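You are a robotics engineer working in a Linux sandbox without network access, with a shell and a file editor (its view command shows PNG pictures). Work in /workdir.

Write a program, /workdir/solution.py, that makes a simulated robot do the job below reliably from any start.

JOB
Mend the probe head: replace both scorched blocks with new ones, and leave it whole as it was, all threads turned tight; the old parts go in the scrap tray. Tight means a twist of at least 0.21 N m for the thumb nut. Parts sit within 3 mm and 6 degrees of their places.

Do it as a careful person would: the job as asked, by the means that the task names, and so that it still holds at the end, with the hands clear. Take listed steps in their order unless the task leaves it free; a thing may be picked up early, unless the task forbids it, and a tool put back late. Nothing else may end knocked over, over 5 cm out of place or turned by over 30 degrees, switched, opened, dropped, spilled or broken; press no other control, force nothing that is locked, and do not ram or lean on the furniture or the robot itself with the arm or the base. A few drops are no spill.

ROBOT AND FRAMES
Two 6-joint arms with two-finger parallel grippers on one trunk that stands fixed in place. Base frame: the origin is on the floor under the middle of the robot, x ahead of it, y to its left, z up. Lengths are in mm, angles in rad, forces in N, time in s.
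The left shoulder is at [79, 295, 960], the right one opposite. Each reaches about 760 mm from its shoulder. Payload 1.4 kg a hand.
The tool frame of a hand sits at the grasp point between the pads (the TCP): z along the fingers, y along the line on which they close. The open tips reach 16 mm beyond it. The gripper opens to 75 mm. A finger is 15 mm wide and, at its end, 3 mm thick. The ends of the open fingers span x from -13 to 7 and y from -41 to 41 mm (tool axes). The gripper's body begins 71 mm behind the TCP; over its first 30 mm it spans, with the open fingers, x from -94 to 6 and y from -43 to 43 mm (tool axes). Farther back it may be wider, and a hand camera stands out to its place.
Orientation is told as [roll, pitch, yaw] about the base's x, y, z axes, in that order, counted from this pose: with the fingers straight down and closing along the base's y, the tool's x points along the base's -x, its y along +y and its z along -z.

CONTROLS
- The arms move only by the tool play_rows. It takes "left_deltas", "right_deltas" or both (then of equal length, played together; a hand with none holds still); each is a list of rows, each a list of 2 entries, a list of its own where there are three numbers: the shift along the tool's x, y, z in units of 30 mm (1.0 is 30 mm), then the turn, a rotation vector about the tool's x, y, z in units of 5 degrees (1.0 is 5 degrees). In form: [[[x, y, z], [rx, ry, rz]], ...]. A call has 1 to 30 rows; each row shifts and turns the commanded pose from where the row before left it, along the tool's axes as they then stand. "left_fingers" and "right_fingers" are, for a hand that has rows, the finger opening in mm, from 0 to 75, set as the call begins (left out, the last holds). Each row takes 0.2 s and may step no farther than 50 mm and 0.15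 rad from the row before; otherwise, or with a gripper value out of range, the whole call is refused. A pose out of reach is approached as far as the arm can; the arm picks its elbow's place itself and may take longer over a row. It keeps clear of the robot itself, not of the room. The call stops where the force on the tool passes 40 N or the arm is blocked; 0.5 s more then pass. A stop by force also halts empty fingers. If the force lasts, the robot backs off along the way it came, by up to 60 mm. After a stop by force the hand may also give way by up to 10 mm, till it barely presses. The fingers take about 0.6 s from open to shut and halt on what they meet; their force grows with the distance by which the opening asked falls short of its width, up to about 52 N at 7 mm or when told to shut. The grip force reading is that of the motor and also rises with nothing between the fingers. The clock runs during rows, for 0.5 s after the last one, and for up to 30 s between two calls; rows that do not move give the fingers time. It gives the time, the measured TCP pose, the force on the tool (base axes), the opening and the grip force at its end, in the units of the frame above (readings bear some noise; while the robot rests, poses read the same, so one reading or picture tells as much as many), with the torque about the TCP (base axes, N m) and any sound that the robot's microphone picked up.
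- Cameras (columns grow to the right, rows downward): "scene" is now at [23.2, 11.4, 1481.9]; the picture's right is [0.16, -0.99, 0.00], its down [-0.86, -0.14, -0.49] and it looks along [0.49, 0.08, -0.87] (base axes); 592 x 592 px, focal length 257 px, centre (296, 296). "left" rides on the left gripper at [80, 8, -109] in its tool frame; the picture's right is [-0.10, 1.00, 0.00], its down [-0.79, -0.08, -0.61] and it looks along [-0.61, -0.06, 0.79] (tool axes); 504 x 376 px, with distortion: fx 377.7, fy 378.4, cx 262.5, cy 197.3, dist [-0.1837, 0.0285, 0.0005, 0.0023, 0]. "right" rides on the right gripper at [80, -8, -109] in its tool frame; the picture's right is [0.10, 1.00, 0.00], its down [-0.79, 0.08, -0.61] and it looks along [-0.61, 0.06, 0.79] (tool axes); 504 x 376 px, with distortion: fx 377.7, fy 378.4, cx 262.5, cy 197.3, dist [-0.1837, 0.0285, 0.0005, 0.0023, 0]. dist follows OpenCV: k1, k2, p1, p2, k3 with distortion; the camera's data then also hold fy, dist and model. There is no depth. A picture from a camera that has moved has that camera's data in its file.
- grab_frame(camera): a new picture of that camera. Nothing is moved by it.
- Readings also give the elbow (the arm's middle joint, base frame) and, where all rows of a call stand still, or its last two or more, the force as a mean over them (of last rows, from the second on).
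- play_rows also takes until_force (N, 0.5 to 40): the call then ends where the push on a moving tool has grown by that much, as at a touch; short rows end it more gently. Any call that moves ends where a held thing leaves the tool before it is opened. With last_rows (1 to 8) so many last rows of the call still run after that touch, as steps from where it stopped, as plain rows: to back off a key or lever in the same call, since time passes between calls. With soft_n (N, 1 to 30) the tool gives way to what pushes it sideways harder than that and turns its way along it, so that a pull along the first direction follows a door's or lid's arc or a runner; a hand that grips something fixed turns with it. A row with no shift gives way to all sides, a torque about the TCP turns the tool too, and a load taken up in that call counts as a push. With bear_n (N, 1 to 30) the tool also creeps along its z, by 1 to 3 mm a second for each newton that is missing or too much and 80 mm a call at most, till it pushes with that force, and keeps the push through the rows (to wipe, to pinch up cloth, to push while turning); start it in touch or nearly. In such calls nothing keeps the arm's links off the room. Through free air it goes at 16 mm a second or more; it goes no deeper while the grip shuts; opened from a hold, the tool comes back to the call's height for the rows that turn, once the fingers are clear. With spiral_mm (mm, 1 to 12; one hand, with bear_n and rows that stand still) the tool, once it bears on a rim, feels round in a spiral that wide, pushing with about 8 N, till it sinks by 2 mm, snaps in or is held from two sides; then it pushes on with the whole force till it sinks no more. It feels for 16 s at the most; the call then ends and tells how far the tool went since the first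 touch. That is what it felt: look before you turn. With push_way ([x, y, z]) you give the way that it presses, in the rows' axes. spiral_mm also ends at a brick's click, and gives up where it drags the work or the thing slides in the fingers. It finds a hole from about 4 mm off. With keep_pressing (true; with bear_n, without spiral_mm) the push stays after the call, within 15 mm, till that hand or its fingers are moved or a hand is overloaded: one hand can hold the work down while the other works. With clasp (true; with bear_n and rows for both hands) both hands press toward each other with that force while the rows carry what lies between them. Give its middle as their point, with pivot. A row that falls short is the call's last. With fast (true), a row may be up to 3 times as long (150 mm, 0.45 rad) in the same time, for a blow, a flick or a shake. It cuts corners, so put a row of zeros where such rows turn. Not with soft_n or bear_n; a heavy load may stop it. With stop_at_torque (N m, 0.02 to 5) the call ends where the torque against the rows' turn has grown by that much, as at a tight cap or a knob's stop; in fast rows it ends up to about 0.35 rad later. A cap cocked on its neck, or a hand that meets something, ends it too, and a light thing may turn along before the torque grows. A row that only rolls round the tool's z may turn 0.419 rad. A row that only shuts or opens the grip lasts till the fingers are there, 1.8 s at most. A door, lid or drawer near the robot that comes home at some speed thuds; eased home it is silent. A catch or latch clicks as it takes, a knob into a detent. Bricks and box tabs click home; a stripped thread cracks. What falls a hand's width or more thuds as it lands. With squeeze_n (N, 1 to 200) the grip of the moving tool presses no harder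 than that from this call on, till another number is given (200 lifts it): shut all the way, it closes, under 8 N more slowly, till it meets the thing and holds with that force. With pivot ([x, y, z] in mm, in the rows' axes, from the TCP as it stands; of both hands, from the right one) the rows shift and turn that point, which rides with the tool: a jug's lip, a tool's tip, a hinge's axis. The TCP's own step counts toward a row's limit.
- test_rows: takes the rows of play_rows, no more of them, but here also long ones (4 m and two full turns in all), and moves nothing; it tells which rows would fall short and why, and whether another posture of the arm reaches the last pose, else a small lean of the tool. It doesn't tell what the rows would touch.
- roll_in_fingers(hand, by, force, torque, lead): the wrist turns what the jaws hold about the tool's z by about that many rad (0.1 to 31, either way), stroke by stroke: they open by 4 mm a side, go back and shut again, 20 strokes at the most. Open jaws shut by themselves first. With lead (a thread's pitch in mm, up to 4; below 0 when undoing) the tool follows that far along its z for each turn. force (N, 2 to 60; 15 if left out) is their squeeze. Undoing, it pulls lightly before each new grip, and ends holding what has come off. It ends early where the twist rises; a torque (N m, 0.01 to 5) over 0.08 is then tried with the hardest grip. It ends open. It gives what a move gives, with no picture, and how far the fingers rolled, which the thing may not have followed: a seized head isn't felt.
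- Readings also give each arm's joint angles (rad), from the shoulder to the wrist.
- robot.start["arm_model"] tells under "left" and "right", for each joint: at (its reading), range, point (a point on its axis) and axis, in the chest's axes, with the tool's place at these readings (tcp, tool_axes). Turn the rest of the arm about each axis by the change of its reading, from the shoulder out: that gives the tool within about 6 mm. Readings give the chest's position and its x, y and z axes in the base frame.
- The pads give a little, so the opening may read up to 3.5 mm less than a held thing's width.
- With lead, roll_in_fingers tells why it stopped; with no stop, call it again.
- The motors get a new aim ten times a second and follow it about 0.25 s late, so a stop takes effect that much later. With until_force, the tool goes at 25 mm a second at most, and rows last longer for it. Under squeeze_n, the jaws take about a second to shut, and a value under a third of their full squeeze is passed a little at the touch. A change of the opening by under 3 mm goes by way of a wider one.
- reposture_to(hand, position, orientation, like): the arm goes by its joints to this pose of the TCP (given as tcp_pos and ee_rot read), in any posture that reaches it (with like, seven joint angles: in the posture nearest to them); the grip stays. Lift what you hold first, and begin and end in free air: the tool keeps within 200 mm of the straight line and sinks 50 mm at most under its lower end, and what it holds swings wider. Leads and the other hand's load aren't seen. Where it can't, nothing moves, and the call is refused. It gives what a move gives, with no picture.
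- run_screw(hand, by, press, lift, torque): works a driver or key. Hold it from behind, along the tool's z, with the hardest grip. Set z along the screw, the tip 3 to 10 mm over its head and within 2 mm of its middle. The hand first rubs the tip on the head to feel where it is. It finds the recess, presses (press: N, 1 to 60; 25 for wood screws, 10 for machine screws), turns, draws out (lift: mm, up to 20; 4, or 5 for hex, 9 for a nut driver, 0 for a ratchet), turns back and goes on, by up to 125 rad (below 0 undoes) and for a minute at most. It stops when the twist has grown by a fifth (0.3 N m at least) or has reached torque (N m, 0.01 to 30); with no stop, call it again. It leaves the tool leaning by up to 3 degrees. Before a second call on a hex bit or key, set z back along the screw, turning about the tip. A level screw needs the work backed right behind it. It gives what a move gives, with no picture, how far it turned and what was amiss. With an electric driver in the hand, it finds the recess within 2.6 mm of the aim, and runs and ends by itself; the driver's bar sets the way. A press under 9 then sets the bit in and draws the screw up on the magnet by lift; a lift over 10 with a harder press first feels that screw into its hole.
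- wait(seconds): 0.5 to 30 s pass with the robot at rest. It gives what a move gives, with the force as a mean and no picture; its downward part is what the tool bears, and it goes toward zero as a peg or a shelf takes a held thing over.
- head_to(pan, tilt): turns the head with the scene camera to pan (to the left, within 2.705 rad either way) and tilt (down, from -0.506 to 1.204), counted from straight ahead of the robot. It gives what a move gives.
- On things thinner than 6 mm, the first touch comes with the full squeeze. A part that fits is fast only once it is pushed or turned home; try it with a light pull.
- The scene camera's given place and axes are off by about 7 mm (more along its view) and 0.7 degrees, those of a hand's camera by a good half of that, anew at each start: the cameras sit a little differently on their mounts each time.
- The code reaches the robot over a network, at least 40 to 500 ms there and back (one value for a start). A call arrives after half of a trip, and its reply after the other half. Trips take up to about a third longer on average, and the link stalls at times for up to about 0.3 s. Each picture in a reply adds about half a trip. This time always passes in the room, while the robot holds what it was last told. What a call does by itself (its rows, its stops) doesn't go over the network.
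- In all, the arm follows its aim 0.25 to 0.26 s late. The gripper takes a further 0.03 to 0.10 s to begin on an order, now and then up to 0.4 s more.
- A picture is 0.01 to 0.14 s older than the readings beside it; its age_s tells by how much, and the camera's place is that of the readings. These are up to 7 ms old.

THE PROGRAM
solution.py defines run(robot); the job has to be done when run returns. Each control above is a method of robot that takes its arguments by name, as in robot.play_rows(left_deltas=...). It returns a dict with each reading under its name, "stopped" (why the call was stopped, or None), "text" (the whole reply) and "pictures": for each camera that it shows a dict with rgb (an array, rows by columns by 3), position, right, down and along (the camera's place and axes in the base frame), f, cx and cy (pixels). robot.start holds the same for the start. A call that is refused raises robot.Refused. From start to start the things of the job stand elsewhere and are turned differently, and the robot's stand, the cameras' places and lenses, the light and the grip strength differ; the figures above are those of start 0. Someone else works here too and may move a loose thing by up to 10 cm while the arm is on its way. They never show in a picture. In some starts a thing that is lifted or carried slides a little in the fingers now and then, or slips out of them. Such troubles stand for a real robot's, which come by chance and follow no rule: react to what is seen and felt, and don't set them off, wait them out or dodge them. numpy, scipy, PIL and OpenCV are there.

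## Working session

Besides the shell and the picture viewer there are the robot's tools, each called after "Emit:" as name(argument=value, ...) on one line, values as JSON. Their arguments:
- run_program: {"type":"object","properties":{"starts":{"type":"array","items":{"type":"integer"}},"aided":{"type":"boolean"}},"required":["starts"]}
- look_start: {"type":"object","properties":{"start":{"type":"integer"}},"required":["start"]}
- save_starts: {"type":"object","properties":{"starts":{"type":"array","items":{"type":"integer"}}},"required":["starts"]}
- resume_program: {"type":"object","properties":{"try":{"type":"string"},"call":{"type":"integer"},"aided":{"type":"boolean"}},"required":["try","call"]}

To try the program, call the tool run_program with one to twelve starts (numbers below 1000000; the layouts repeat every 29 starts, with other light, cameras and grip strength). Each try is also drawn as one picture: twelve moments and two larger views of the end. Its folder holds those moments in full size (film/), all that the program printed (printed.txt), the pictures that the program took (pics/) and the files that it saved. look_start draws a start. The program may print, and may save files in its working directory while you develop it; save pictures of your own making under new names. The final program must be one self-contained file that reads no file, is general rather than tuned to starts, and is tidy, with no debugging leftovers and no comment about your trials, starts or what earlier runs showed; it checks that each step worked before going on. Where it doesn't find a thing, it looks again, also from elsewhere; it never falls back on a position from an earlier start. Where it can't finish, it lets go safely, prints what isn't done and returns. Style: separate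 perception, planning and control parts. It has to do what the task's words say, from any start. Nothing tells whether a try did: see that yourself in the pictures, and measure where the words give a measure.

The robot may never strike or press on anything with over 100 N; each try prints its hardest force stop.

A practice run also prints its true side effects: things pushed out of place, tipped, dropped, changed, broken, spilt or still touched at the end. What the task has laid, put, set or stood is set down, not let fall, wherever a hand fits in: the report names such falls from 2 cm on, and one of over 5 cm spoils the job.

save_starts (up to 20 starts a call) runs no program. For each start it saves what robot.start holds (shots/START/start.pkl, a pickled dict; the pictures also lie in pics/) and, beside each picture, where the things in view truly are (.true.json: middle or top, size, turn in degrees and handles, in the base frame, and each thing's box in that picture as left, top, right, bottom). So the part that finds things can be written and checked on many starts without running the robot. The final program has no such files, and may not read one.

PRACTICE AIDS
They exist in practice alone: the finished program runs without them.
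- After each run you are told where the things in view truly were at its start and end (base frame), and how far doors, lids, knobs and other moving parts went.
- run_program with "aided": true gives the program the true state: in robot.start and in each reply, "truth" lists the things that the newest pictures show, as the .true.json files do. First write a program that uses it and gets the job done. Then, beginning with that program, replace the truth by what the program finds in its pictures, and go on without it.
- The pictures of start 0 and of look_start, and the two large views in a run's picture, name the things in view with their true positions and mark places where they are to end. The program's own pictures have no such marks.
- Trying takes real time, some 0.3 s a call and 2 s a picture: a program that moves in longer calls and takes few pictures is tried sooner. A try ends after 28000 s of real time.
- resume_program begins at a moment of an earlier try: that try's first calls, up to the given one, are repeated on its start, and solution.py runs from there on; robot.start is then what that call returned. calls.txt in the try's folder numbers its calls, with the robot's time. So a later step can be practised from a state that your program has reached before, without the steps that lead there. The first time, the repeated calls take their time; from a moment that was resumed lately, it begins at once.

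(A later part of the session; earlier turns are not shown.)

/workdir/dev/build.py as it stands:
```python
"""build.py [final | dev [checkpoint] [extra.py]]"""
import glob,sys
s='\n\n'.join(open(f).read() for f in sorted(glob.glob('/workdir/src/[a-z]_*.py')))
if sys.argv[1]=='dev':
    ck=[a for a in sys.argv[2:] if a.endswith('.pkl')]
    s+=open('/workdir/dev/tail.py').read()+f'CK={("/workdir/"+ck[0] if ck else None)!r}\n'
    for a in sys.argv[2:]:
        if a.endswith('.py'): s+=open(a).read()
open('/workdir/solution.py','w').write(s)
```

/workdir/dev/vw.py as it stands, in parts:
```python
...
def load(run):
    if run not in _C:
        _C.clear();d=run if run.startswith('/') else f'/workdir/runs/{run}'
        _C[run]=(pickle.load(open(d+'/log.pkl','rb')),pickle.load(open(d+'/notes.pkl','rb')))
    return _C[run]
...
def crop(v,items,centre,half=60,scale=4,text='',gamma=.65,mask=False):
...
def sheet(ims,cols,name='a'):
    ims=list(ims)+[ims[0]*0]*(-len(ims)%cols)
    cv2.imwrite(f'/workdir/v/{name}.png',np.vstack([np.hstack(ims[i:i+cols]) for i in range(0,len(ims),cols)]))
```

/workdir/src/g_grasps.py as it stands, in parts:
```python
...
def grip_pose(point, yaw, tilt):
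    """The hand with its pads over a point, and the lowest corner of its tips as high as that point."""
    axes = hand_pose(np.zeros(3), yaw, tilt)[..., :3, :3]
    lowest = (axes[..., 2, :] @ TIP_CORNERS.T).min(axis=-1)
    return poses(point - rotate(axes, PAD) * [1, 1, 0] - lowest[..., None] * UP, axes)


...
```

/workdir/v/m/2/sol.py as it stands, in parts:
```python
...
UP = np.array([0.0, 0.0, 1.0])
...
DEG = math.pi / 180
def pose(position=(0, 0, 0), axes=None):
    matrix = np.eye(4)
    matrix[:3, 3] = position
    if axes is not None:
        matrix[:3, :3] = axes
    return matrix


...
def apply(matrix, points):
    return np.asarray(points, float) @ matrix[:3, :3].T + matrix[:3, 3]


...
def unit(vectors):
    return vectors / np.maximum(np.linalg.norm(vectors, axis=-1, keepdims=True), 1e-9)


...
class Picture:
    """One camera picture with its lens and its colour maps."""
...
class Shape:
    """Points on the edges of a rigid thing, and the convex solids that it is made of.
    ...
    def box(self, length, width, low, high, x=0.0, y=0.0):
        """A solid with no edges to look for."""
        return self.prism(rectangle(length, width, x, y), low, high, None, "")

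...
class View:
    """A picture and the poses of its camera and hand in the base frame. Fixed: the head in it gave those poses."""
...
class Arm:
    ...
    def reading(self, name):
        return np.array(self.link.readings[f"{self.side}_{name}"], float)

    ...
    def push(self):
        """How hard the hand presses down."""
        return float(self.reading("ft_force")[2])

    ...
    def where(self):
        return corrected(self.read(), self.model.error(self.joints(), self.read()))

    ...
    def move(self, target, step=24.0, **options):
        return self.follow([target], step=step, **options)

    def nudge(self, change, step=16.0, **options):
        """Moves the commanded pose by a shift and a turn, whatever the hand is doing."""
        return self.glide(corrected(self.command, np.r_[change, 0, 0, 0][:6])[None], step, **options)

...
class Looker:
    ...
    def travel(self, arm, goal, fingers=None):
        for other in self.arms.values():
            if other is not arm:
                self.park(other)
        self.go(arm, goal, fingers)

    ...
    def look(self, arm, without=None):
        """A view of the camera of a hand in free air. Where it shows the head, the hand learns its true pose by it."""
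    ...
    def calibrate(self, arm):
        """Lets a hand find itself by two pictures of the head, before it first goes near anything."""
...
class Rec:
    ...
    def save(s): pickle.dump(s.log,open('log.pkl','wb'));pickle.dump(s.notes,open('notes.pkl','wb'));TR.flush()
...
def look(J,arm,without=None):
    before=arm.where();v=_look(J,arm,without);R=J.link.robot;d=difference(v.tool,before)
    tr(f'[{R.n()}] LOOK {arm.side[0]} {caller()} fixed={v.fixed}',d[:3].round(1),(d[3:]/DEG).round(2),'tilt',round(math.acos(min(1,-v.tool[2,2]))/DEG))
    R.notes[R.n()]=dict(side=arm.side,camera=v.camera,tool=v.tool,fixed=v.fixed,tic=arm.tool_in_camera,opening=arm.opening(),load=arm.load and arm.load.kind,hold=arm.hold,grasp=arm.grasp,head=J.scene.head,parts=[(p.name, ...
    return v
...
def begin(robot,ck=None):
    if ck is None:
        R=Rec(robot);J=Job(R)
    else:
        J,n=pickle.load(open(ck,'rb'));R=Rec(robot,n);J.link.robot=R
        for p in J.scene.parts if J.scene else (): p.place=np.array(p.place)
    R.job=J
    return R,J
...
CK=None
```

View /workdir/v/a.png

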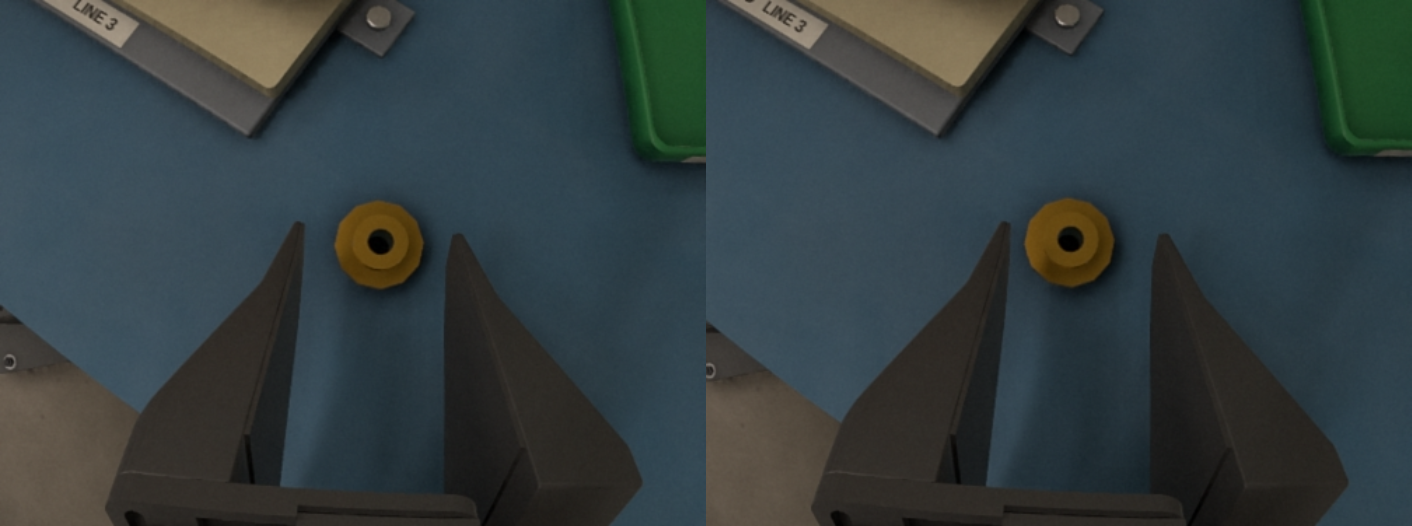

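```bash
cd /workdir && ls runs/025_start161/film; cat > dev/a_tmp.py <<'E'
from vw import *
L,N=load('025_start161')
print(L[116-67][2]['text'][-700:])
a=cv2.imread('/workdir/runs/024_start161/pics/006_scene.png')
v=L[6][2] if 0 else None
L0,_=load('024_start161');pic=Picture(L0[6][2]['pictures']['scene']) if L0[6][0]=='grab_frame' else None
for i,(n,k,o) in enumerate(L0[:8]):
    if n=='grab_frame': pic=Picture(o['pictures']['scene'])
V=View(pic,pic.given_pose)
im=crop(V,[(Shape().box(10,10,0,2),pose([535,-316,720]),(0,0,255)),(Shape().box(10,10,0,2),pose([533,-220,720]),(0,255,0))],[535,-270,720],half=90,scale=4)
sheet([im],1)
E
cd dev && python a_tmp.py; cd ..; grep -n "tilt 4[0-9]" -A8 runs/018*/trace.txt | cut -c1-200 | head -70
```

```text
00_0s.png
01_42s.png
02_83s.png
03_112s.png
04_162s.png
05_227s.png
06_317s.png
07_442s.png
08_607s.png
09_712s.png
10_835s.png
11_941s.png
 -0.01]
left_elbow: [7.1, 286.0, 1212.8]
right_tcp_pos: [534.6, -215.7, 739.8]
right_ee_rot: [-0.047, 0.728, -1.852]
right_ft_force: [0.4, 0.3, 3.2]
right_torque: [-0.34, 0.04, -0.07]
right_gripper_width: 40.9
right_grasp_force: 0.1
right_joint angles: [-0.126, 1.1, 0.0, 1.461, 0.506, 0.845, 1.738]
right_elbow: [312.9, -332.0, 1080.1]
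right joints allow a turn about the tool's z of: [0.175, -3.84]
chest position: [-0.2, -0.0, 959.9]
chest axes: [[1.0, 0.0, 0.0001], [0.0, 1.0, 0.0], [-0.0001, 0.0, 1.0]]
head pan, tilt: [0.002, 1.002]
stopped in row 4 (right hand): the force on the tool changed by as much as was asked; the commanded pose now lies on the row's line, as far along as the tool got
3:[71] LOOK l make_sure_of<pick<move_aside<traced fixed=True [ 1.2 -1.2 -2. ] [0.39 0.57 0.11] tilt 45
4-      see left thumb nut True [ 1.9 -0.6  0. ] 0.0 dz -0.2
5-[72] t=166 l move<take<pick<move_aside n=2 f=40 tcp [-156.7  -85.6   35.6] lag [-0.6  0.3 -0.5] [ 0.   0.3 -0.1] F [ 0. -1.  1.] Tz 0.08 w 40.8  
6-[73] t=168 l nudge<take<pick<move_aside n=4  tcp [-157.1  -86.1   18.8] lag [-0.1 -0.1 -0.1] [-0.1  0.2 -0. ] F [-1.  1.  2.] Tz 0.0 w 40.8  
7-[74] t=169 l set_fingers<take<pick<move_aside n=1 f=0 tcp [-157.3  -86.1   18.8] lag [-0.1 -0.3 -0.1] [-0.2  0.1 -0.1] F [-0. -0.  1.] Tz -0.01 w 28.6  
8-[75] t=170 l nudge<take<pick<move_aside n=4  tcp [-157.7  -87.3   33.7] lag [ 1.1 -0.7  2.9] [-0.3 -0.1 -0. ] F [ 0.  1. -2.] Tz 0.02 w 28.6 load [-161.7  -80.4   32. ] 
9-[76] t=175 l travel<put_down<set_aside<move_aside n=16  tcp [-195.   -96.9   37.9] lag [ 0.9 -2.1  2.3] [-1.2  0.2  0. ] F [-1.  0.  1.] Tz -0.05 w 28.6 load [-193.4  -96.9   29.9] 
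10:[78] LOOK l look_with_load<put_down<set_aside<move_aside fixed=True [-0.9  1.1  0.7] [ 0.02 -0.2   0.02] tilt 43
11-      hold (array([-1.6, -0.1,  3.7]), array([-0. ,  0.5,  0.1])) 
12-[79] t=177 l move<put_down<set_aside<move_aside n=2  tcp [-195.3  -95.5   31.7] lag [-0.6 -1.   1.2] [-0.7  0.2  0.3] F [-2. -0.  1.] Tz -0.02 w 28.6 load [-192.3  -95.4   19.9] 
13-[80] t=178 l nudge<sink<put_down<set_aside n=2  tcp [-194.7  -96.5   26.2] lag [ 0.4 -0.4  1. ] [-0.7 -0.   0.3] F [-2. -0.  2.] Tz -0.01 w 28.6 load [-191.8  -96.4   14.4] 
14-[81] t=179 l nudge<sink<put_down<set_aside n=1  tcp [-194.9  -96.4   26. ] lag [ 0.3 -0.6 -1.3] [-0.7 -0.1  0.2] F [-2.  2.  8.] Tz 0.28 w 28.6 load [-192.   -96.3   14.3] 
15-[82] t=180 l nudge<sink<put_down<set_aside n=1  tcp [-194.7  -96.4   26.2] lag [ 0.3 -0.4 -4. ] [-0.3 -0.4  0.2] F [-5.  1. 13.] Tz 0.51 w 28.6 load [-191.7  -96.3   14.5] 
16-[83] t=181 l let_go<put_down<set_aside<move_aside n=1  tcp [-194.7  -96.2   27.6] lag [ 0.1 -0.4 -2.3] [ 0.  -0.4  0.2] F [-2.  1.  9.] Tz 0.34 w 28.6  
17-[84] t=182 l set_fingers<let_go<put_down<set_aside n=1 f=38 tcp [-194.6  -98.7   28.7] lag [ 2.7 -0.3 -3.4] [ 0.6 -0.9 -0.3] F [-5.  2.  8.] Tz 0.38 w 37.4  
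18-[85] t=184 l nudge<let_go<put_down<set_aside n=4  tcp [-193.8  -96.6   55.7] lag [ 0.3  0.4 -0.4] [ 0.6  0.2 -0.3] F [ 1. -0. -2.] Tz -0.04 w 37.7  
--
26:[95] LOOK r make_sure_of<pick<move_aside<traced fixed=False [-0.3 -0.2 -0.7] [-0.06  0.03 -0.07] tilt 46
27-      see left thumb nut False [0. 0. 0.] 0.0 dz 0.0
28-TROUBLE the left thumb nut is no longer where it was
29-STEP find the left thumb nut from call 95 t 209.7
30-[96] t=215 r park<travel<views_of<views_round n=19  tcp [ 294.8 -294.4  269.2] lag [-1.3  0.2  0.7] [ 0.1  0.3 -0.4] F [ 0. -1.  0.] Tz 0.02 w 41.1  
31-[97] t=218 l travel<views_of<views_round<search n=11 f=75 tcp [-185.  -104.6  143.6] lag [ 0.5 -1.1 -0.5] [-0.5  0.3  0.1] F [-2.  0.  0.] Tz -0.04 w 74.8  
32-[99] LOOK l views_of<views_round<search<traced fixed=True [1.1 0.8 0.9] [ 0.08 -0.22 -0.14] tilt 11
33-      tray red [ 0.5 -0.3] -0.2
34-      rise None reckoned 8.3
--
48:[109] LOOK r make_sure_of<pick<move_aside<traced fixed=False [-0.1  0.1  0. ] [ 0. -0. -0.] tilt 46
49-      see left thumb nut True [-1.9  0.7  0. ] 3.6 dz -2.1
50-[110] t=247 r move<take<pick<move_aside n=2 f=40 tcp [-173.9 -106.3   47.7] lag [-0.7  0.3 -1. ] [-0.1  0.2  0.4] F [-2. -2.  1.] Tz -0.05 w 41.1  
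51-[111] t=249 r nudge<take<pick<move_aside n=5  tcp [-173.4 -107.1   18.5] lag [-0.1  0.4 -0.4] [ 0.3 -0.2  0.4] F [-1. -1.  1.] Tz -0.01 w 41.1  
52-[112] t=250 r nudge<settle<take<pick n=1  tcp [-173.5 -107.    18.6] lag [-0.2  0.4  0.3] [ 0.3 -0.1  0.4] F [-1. -1.  1.] Tz -0.02 w 41.1  
53-[113] t=251 r nudge<settle<take<pick n=1  tcp [-173.3 -108.    18.5] lag [0.8 0.5 1.1] [ 0.4 -0.2  0.4] F [1. 2. 0.] Tz 0.0 w 41.1  
54-[114] t=252 r set_fingers<take<pick<move_aside n=1 f=0 tcp [-173.1 -107.9   18.1] lag [0.7 0.7 1.5] [0.3 0.1 0.1] F [2. 2. 0.] Tz -0.02 w 27.2  
55-[115] t=254 r nudge<take<pick<move_aside n=4  tcp [-172.7 -107.4   33. ] lag [0.3 1.3 4.6] [ 0.4 -0.1  0. ] F [-1. -0. -2.] Tz -0.02 w 27.2 load [-193.3 -107.6   29.1] 
56-[116] t=258 r travel<put_down<set_aside<move_aside n=17  tcp [ 175.1 -122.1   36.8] lag [ 0.1 -1.7  1.8] [-0.9 -0.3 -0.1] F [-1. -1.  2.] Tz -0.03 w 27.2 load [ 178.1 -120.3   16.1] 
57:[118] LOOK r look_with_load<put_down<set_aside<move_aside fixed=True [ 2.4  6.  -2.9] [-0.2  -0.22 -0.  ] tilt 44
58-      hold (array([ 0.1, -0.1, -1.3]), array([-0. ,  0.1, -0. ])) 
59-[119] t=261 r move<put_down<set_aside<move_aside n=2  tcp [ 176.6 -121.8   24.6] lag [ 0.2 -1.   1.9] [-0.8 -0.1 -0.1] F [-1.  2.  3.] Tz 0.0 w 27.2 load [ 178.9 -120.3    5. ] 
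60-[120] t=262 r nudge<sink<put_down<set_aside n=2  tcp [ 176.2 -121.3   25.1] lag [-0.3 -1.3 -3.5] [-0.1 -0.  -0.3] F [-5.  2. 16.] Tz 0.28 w 27.2 load [ 178.7 -119.7    5.5] 
61-[121] t=263 r nudge<sink<put_down<set_aside n=1  tcp [ 176.2 -121.    25.4] lag [-0.6 -1.2 -6.3] [ 0.5  0.1 -0.4] F [-6.  3. 23.] Tz 0.46 w 27.2 load [ 178.9 -119.4    5.8] 
62-[122] t=264 r nudge<sink<put_down<set_aside n=1  tcp [ 176.5 -121.    25.4] lag [-0.5 -0.8 -8.8] [ 0.9  0.1 -0.4] F [-9.  4. 32.] Tz 0.64 w 27.2 load [ 179.4 -119.4    5.9] 
63-[123] t=265 r let_go<put_down<set_aside<move_aside n=1  tcp [ 176.5 -120.8   26.3] lag [-0.7 -0.8 -6.7] [ 0.8  0.2 -0.3] F [-7.  6. 22.] Tz 0.46 w 27.2  
64-[124] t=266 r set_fingers<let_go<put_down<set_aside n=1 f=36 tcp [ 178.3 -123.3   26.9] lag [ 1.9  1.  -7.2] [ 1.2 -0.7 -0.5] F [-10.   4.  24.] Tz 0.98 w 35.4  
65-[125] t=267 r nudge<let_go<put_down<set_aside n=4  tcp [ 177.6 -119.7   49.1] lag [-1.9  0.1  0.9] [ 0.3  0.1 -0.3] F [ 0.  1. -2.] Tz -0.01 w 36.0  
```

View /workdir/v/a.png

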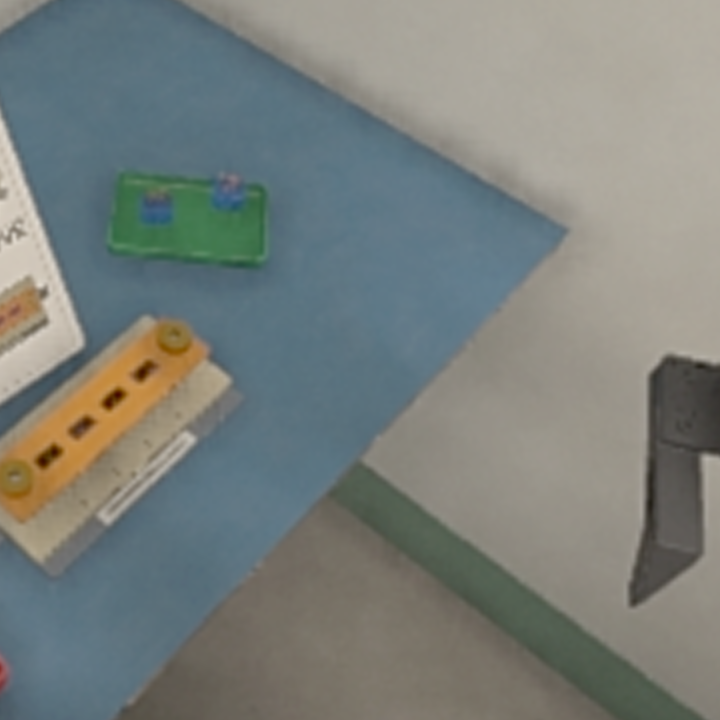

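```bash
cd /workdir && cat > dev/x_back.py <<'E'

def run(robot):
    R,J=begin(robot,CK)
    try:
        arm=J.arms['right'];J.calibrate(arm);S=J.scene
        spot=apply(S.head,[185,-60,0]);yaw=-1.84
        for opening,tilts in ((41,(0,-20,-26,-31,-36,-41,-46,-52,-58)),(70,(-41,)),(10,(-41,))):
            for t in tilts:
                tool=grip_pose(spot+UP*45,yaw,t*DEG)
                try:
                    if t==0: J.travel(arm,tool,opening)
                    else: arm.move(tool,fingers=opening)
                    v=J.look(arm)
                    arm.nudge(UP*-16,8,until_force=8)
                    for _ in range(30):
                        if arm.push()>14: break
                        arm.nudge(-UP*(2.0 if arm.push()<3 else 1.3))
                        if arm.push()>3:
                            W=arm.where();F=arm.reading('ft_force');T=arm.reading('torque')
                            ahead=unit(np.cross(W[:3,1],UP));side=np.cross(UP,ahead)
                            print('open',opening,'tilt',round(math.degrees(math.asin(W[2,0])),1),'roll',round(math.degrees(math.asin(W[2,1])),1),'fixed',v.fixed,'z',round(W[2,3]-720,1),'F',np.round([F@ahead,F@side,F[2]],1),'T',np.round([T@ahead,T@side,T[2]],2),'ahead.x',round(ahead@W[:3,0],2))
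                    arm.nudge(UP*40,10)
                except Trouble as e: print(t,e)
    finally: R.save()
E
python dev/build.py dev runs/024_start161/ck_5.pkl dev/x_back.py
```

```text
(no output)
```

Emit:
resume_program(try="024_start161", call=5, aided=false)

```text
start 161: the program ran to its end; ended at 289 s after 272 calls; force stops 0; side effects: none; picture: runs/026_start161/film.png
truly, at the start (base frame, mm): guard plate middle [460.0, -35.0, 757.0], turned -45.0 degrees; probe block middle [722.0, -171.0, 743.0], turned 82.0 degrees; probe block middle [446.0, -22.0, 747.0], turned -45.0 degrees; probe block middle [704.0, -100.0, 743.0], turned 88.0 degrees; probe block middle [500.0, -76.0, 747.0], turned -45.0 degrees; thumb nut middle [393.0, 31.0, 769.0], turned -45.0 degrees; thumb nut middle [526.0, -102.0, 769.0], turned -45.0 degrees; scorched block middle [419.0, 5.0, 747.0], turned -45.0 degrees; scorched block middle [473.0, -49.0, 747.0], turned -45.0 degrees; scrap tray top [269.0, 124.0, 724.0], turned -47.0 degrees; scrap tray middle [269.0, 124.0, 735.0], turned -47.0 degrees; leaflet middle [497.0, 197.0, 853.0], turned -51.0 degrees
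truly, at the end (base frame, mm): guard plate middle [460.0, -35.0, 757.0], turned -45.0 degrees; probe block middle [722.0, -171.0, 743.0], turned 82.0 degrees; probe block middle [446.0, -22.0, 747.0], turned -45.0 degrees; probe block middle [704.0, -100.0, 743.0], turned 88.0 degrees; thumb nut middle [393.0, 31.0, 769.0], turned -45.0 degrees; thumb nut middle [526.0, -102.0, 769.0], turned -45.0 degrees; scorched block middle [419.0, 5.0, 747.0], turned -45.0 degrees; scorched block middle [473.0, -49.0, 747.0], turned -45.0 degrees; scrap tray top [269.0, 124.0, 724.0], turned -47.0 degrees; green spares tray middle [699.0, -132.0, 728.0], turned -8.0 degrees; scrap tray middle [269.0, 124.0, 735.0], turned -47.0 degrees; mailer right lid wing middle [100.0, 573.0, 721.0], turned to 0.0 degrees (shut 90.0, open 0.0); leaflet middle [497.0, 197.0, 853.0], turned -51.0 degrees; mailer right front ear middle [-88.0, 368.0, 721.0], turned to -0.0 degrees (shut 90.0, open 0.0); mailer back wall middle [-47.0, 589.0, 721.0], turned to -0.0 degrees (shut 90.0, open 0.0)
truly, parts that move: mailer right lid wing turns from 90 (shut) to 0 (open) degrees: 0 at the start, 0 to 0 on the way, 0 at the end; mailer right front ear turns from 90 (shut) to 0 (open) degrees: -0 at the start, -0 to -0 on the way, -0 at the end; mailer back wall turns from 90 (shut) to 0 (open) degrees: -0 at the start, -0 to -0 on the way, -0 at the end
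0 roll -0.9 fixed True z 31.7 F [ 1.5 -8.4 12.5] T [ 0.36 -1.34 -0.67] ahead.x -0.68
open 41 tilt 47.1 roll -1.0 fixed True z 31.9 F [ 3.1 -8.9 15. ] T [ 0.43 -1.68 -0.82] ahead.x -0.68
open 41 tilt 52.4 roll -0.7 fixed True z 43.8 F [ 0.4 -5.7  7.2] T [ 0.13 -0.66 -0.32] ahead.x -0.61
open 41 tilt 52.6 roll -0.7 fixed True z 44.4 F [ 2.1 -1.8  7.3] T [ 0.14 -0.75 -0.27] ahead.x -0.61
open 41 tilt 52.9 roll -0.8 fixed True z 44.5 F [ 1.2 -4.3  8.4] T [ 0.18 -0.81 -0.41] ahead.x -0.6
open 41 tilt 52.9 roll -0.8 fixed True z 44.4 F [ 2.  -4.   9.4] T [ 0.21 -1.   -0.47] ahead.x -0.6
open 41 tilt 53.3 roll -0.8 fixed True z 44.9 F [ 2.2 -6.4 11.1] T [ 0.26 -1.16 -0.58] ahead.x -0.6
open 41 tilt 53.6 roll -0.7 fixed True z 45.0 F [ 3.5 -3.8 13.5] T [ 0.34 -1.59 -0.65] ahead.x -0.59
open 41 tilt 54.0 roll -1.0 fixed True z 45.4 F [ 4.2 -8.1 15.3] T [ 0.33 -1.66 -0.84] ahead.x -0.59
open 41 tilt 58.7 roll -0.5 fixed True z 54.1 F [ 1.5 -4.7  6. ] T [ 0.07 -0.55 -0.34] ahead.x -0.52
open 41 tilt 58.7 roll -0.5 fixed True z 54.0 F [ 1.7 -6.   6.9] T [ 0.17 -0.77 -0.45] ahead.x -0.52
open 41 tilt 59.2 roll -0.8 fixed True z 55.0 F [ 2.4 -7.5  9.5] T [ 0.15 -0.99 -0.6 ] ahead.x -0.51
open 41 tilt 59.5 roll -0.7 fixed True z 55.1 F [ 3.2 -3.8 11.2] T [ 0.19 -1.26 -0.58] ahead.x -0.51
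open 41 tilt 59.7 roll -0.8 fixed True z 55.3 F [ 3.8 -9.  14.5] T [ 0.24 -1.57 -0.86] ahead.x -0.5
open 70 tilt 41.1 roll 0.6 fixed True z 20.9 F [ 1.4 -2.2  3.7] T [ 0.13 -0.41 -0.18] ahead.x -0.75
open 70 tilt 41.1 roll 0.6 fixed True z 20.8 F [ 0.5 -3.1  5.7] T [ 0.15 -0.51 -0.2 ] ahead.x -0.75
open 70 tilt 41.1 roll 0.6 fixed True z 20.8 F [ 1.9 -5.5  8.3] T [ 0.31 -0.83 -0.4 ] ahead.x -0.75
open 70 tilt 41.0 roll 0.5 fixed True z 20.3 F [ 1.2 -7.2 10.8] T [ 0.43 -1.17 -0.53] ahead.x -0.75
open 70 tilt 41.3 roll 0.3 fixed True z 20.4 F [ 1.9 -8.4 14.2] T [ 0.49 -1.48 -0.71] ahead.x -0.75
open 10 tilt 41.0 roll -0.1 fixed True z 21.0 F [ 1.1 -5.3  5.9] T [ 0.15 -0.58 -0.24] ahead.x -0.75
open 10 tilt 41.0 roll -0.2 fixed True z 20.6 F [ 0.4 -5.6  7.7] T [ 0.18 -0.96 -0.37] ahead.x -0.76
open 10 tilt 41.0 roll -0.3 fixed True z 20.4 F [ 0.8 -5.9 11. ] T [ 0.26 -1.12 -0.45] ahead.x -0.75
open 10 tilt 41.1 roll -0.4 fixed True z 20.5 F [ 1.8 -6.7 11.7] T [ 0.27 -1.25 -0.51] ahead.x -0.75
open 10 tilt 41.3 roll -0.5 fixed True z 20.6 F [ 1.1 -6.1 12.7] T [ 0.29 -1.35 -0.48] ahead.x -0.75
open 10 tilt 41.5 roll -0.5 fixed True z 21.0 F [ 2.6 -6.6 14.9] T [ 0.33 -1.53 -0.58] ahead.x -0.75
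```

```bash
cd /workdir && awk '{ if ($0 ~ /^open/) print }' runs/026_start161/printed.txt | cut -c1-120 | awk '{k=$2" "int($4/4)} {print}' | head -48; grep -n "def hand_pose" -A10 src/*.py
```

```text
open 41 tilt -0.4 roll -0.3 fixed True z 14.8 F [ 1.6 -4.   4.9] T [ 0.12 -0.01  0.  ] ahead.x -1.0
open 41 tilt -0.4 roll -0.3 fixed True z 14.6 F [ 2.2 -4.2  5.5] T [0.13 0.   0.  ] ahead.x -1.0
open 41 tilt -0.3 roll -0.4 fixed True z 14.5 F [ 1.2 -2.7  6.3] T [ 0.14 -0.03  0.03] ahead.x -1.0
open 41 tilt -0.2 roll -0.4 fixed True z 14.2 F [ 2.2 -4.4  8.3] T [ 0.23 -0.02 -0.01] ahead.x -1.0
open 41 tilt -0.2 roll -0.7 fixed True z 14.2 F [ 1.3 -2.9  9.5] T [ 0.21 -0.06 -0.05] ahead.x -1.0
open 41 tilt -0.2 roll -0.7 fixed True z 13.9 F [ 1.5 -3.1 12. ] T [ 0.26 -0.05 -0.05] ahead.x -1.0
open 41 tilt -0.1 roll -0.7 fixed True z 13.7 F [ 2.1 -3.  13.7] T [ 0.28 -0.11 -0.06] ahead.x -1.0
open 41 tilt -0.0 roll -0.7 fixed True z 13.1 F [ 1.9 -4.5 15.1] T [ 0.33 -0.11 -0.07] ahead.x -1.0
open 41 tilt 19.9 roll 0.1 fixed True z 16.8 F [ 0.  -0.4  3.1] T [ 0.05 -0.08 -0.03] ahead.x -0.94
open 41 tilt 20.3 roll -0.2 fixed True z 16.5 F [ 2.  -4.5  4.9] T [ 0.11 -0.09 -0.03] ahead.x -0.94
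open 41 tilt 20.6 roll -0.4 fixed True z 16.4 F [ 3.6 -5.   7.8] T [ 0.17 -0.07 -0.13] ahead.x -0.94
open 41 tilt 20.7 roll -0.5 fixed True z 16.3 F [ 3.1 -1.4  8.9] T [ 0.17 -0.08 -0.11] ahead.x -0.94
open 41 tilt 20.9 roll -0.5 fixed True z 16.1 F [ 3.5 -5.2  9. ] T [ 0.21 -0.05 -0.13] ahead.x -0.93
open 41 tilt 21.2 roll -0.8 fixed True z 15.8 F [ 5.2 -5.7 11.3] T [ 0.28 -0.1  -0.11] ahead.x -0.93
open 41 tilt 21.2 roll -0.8 fixed True z 15.7 F [ 5.3 -5.  12.1] T [ 0.25 -0.14 -0.2 ] ahead.x -0.93
open 41 tilt 21.4 roll -0.9 fixed True z 15.3 F [ 7.5 -5.9 14.8] T [ 0.3  -0.16 -0.21] ahead.x -0.93
open 41 tilt 26.2 roll -0.0 fixed True z 15.8 F [ 1.7 -4.2  3.7] T [ 0.08 -0.09 -0.07] ahead.x -0.9
open 41 tilt 26.5 roll -0.1 fixed True z 15.8 F [ 2.2 -3.5  5.9] T [ 0.1  -0.07 -0.11] ahead.x -0.89
open 41 tilt 27.0 roll -0.3 fixed True z 15.4 F [ 3.5 -4.5  7.6] T [ 0.17 -0.1  -0.11] ahead.x -0.89
open 41 tilt 27.1 roll -0.3 fixed True z 15.3 F [ 3.9 -5.7  8.7] T [ 0.16 -0.08 -0.13] ahead.x -0.89
open 41 tilt 27.3 roll -0.6 fixed True z 15.2 F [ 5.  -5.5 11.7] T [ 0.26 -0.05 -0.15] ahead.x -0.89
open 41 tilt 27.4 roll -0.7 fixed True z 14.7 F [ 7.6 -6.4 13.2] T [ 0.3  -0.14 -0.13] ahead.x -0.89
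open 41 tilt 27.8 roll -1.0 fixed True z 14.6 F [ 8.2 -6.5 14.6] T [ 0.33 -0.12 -0.23] ahead.x -0.88
open 41 tilt 31.1 roll -0.1 fixed True z 16.8 F [ 1.9 -4.3  3.2] T [ 0.04 -0.04 -0.07] ahead.x -0.86
open 41 tilt 31.6 roll -0.1 fixed True z 16.4 F [ 2.6 -0.   5.6] T [ 0.13 -0.08 -0.12] ahead.x -0.85
open 41 tilt 31.9 roll -0.2 fixed True z 16.2 F [ 3.  -2.8  5.8] T [ 0.1  -0.08 -0.06] ahead.x -0.85
open 41 tilt 32.2 roll -0.5 fixed True z 15.9 F [ 6.1 -6.3 10.7] T [ 0.18 -0.11 -0.11] ahead.x -0.85
open 41 tilt 32.6 roll -0.6 fixed True z 15.4 F [ 5.7 -5.7  9.9] T [ 0.19 -0.11 -0.17] ahead.x -0.84
open 41 tilt 32.7 roll -0.7 fixed True z 15.1 F [ 7.3 -5.4 11.8] T [ 0.22 -0.11 -0.16] ahead.x -0.84
open 41 tilt 32.7 roll -0.7 fixed True z 15.0 F [ 8.6 -5.6 13.2] T [ 0.25 -0.13 -0.2 ] ahead.x -0.84
open 41 tilt 33.1 roll -1.0 fixed True z 14.7 F [ 8.2 -6.2 14.1] T [ 0.26 -0.16 -0.25] ahead.x -0.84
open 41 tilt 36.3 roll -0.6 fixed True z 16.7 F [ 1.  -3.2  3.5] T [ 0.05 -0.04 -0.01] ahead.x -0.81
open 41 tilt 36.7 roll -0.6 fixed True z 16.5 F [ 0.5 -2.9  5.2] T [ 0.02 -0.04 -0.02] ahead.x -0.8
open 41 tilt 37.2 roll -0.7 fixed True z 16.3 F [ 3.  -4.1  5.6] T [ 0.07 -0.06 -0.02] ahead.x -0.8
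open 41 tilt 37.2 roll -0.9 fixed True z 16.4 F [ 2.9 -5.5  5.9] T [ 0.13 -0.07 -0.06] ahead.x -0.8
open 41 tilt 37.5 roll -0.9 fixed True z 16.3 F [ 3.  -4.8  5.5] T [ 0.14 -0.05 -0.06] ahead.x -0.79
open 41 tilt 37.5 roll -0.9 fixed True z 16.1 F [ 3.8 -5.7  7.7] T [ 0.13 -0.05 -0.14] ahead.x -0.79
open 41 tilt 38.0 roll -1.0 fixed True z 15.6 F [ 5.5 -5.3  8.8] T [ 0.14 -0.1  -0.12] ahead.x -0.79
open 41 tilt 38.2 roll -1.0 fixed True z 15.3 F [ 6.8 -5.  10.9] T [ 0.21 -0.21 -0.16] ahead.x -0.79
open 41 tilt 38.0 roll -1.0 fixed True z 15.2 F [ 6.4 -6.4 13.4] T [ 0.38 -0.52 -0.26] ahead.x -0.79
open 41 tilt 38.0 roll -1.2 fixed True z 14.8 F [ 5.3 -7.6 17.5] T [ 0.52 -1.18 -0.52] ahead.x -0.79
open 41 tilt 40.8 roll -0.0 fixed True z 21.0 F [ 0.6 -2.   5.1] T [ 0.13 -0.49 -0.18] ahead.x -0.76
open 41 tilt 40.9 roll -0.1 fixed True z 21.0 F [ 1.1 -5.7  6. ] T [ 0.22 -0.69 -0.33] ahead.x -0.76
open 41 tilt 41.1 roll -0.2 fixed True z 21.2 F [ 1.3 -6.8  8.6] T [ 0.27 -0.85 -0.47] ahead.x -0.75
open 41 tilt 41.4 roll -0.3 fixed True z 21.5 F [ 1.5 -6.9 11. ] T [ 0.38 -1.12 -0.54] ahead.x -0.75
open 41 tilt 41.4 roll -0.4 fixed True z 21.2 F [ 2.8 -6.3 11.7] T [ 0.38 -1.23 -0.54] ahead.x -0.75
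open 41 tilt 41.7 roll -0.5 fixed True z 21.5 F [ 2.3 -7.9 13.7] T [ 0.5  -1.43 -0.65] ahead.x -0.75
open 41 tilt 41.9 roll -0.5 fixed True z 21.6 F [ 2.4 -8.7 16.9] T [ 0.55 -1.74 -0.82] ahead.x -0.74
src/e_kinematics.py:11:def hand_pose(position, yaw, tilt=0.0):
src/e_kinematics.py-12-    """Fingers down and pointing along the yaw by the tilt; they close level, across the yaw."""
src/e_kinematics.py-13-    return poses(position, spins(UP, yaw) @ spins([0, -1, 0], tilt) @ FINGERS_DOWN)
src/e_kinematics.py-14-
src/e_kinematics.py-15-
src/e_kinematics.py-16-class Linkage:
src/e_kinematics.py-17-    """One arm's chain: a swivel, three parallel joints, and a wrist of two crossing ones."""
src/e_kinematics.py-18-
src/e_kinematics.py-19-    def __init__(self, model, chest):
src/e_kinematics.py-20-        self.used = [i for i, axis in enumerate(model["axis"]) if np.linalg.norm(axis) > 0.5]
src/e_kinematics.py-21-        self.home = np.array(model["at"])[self.used]
```

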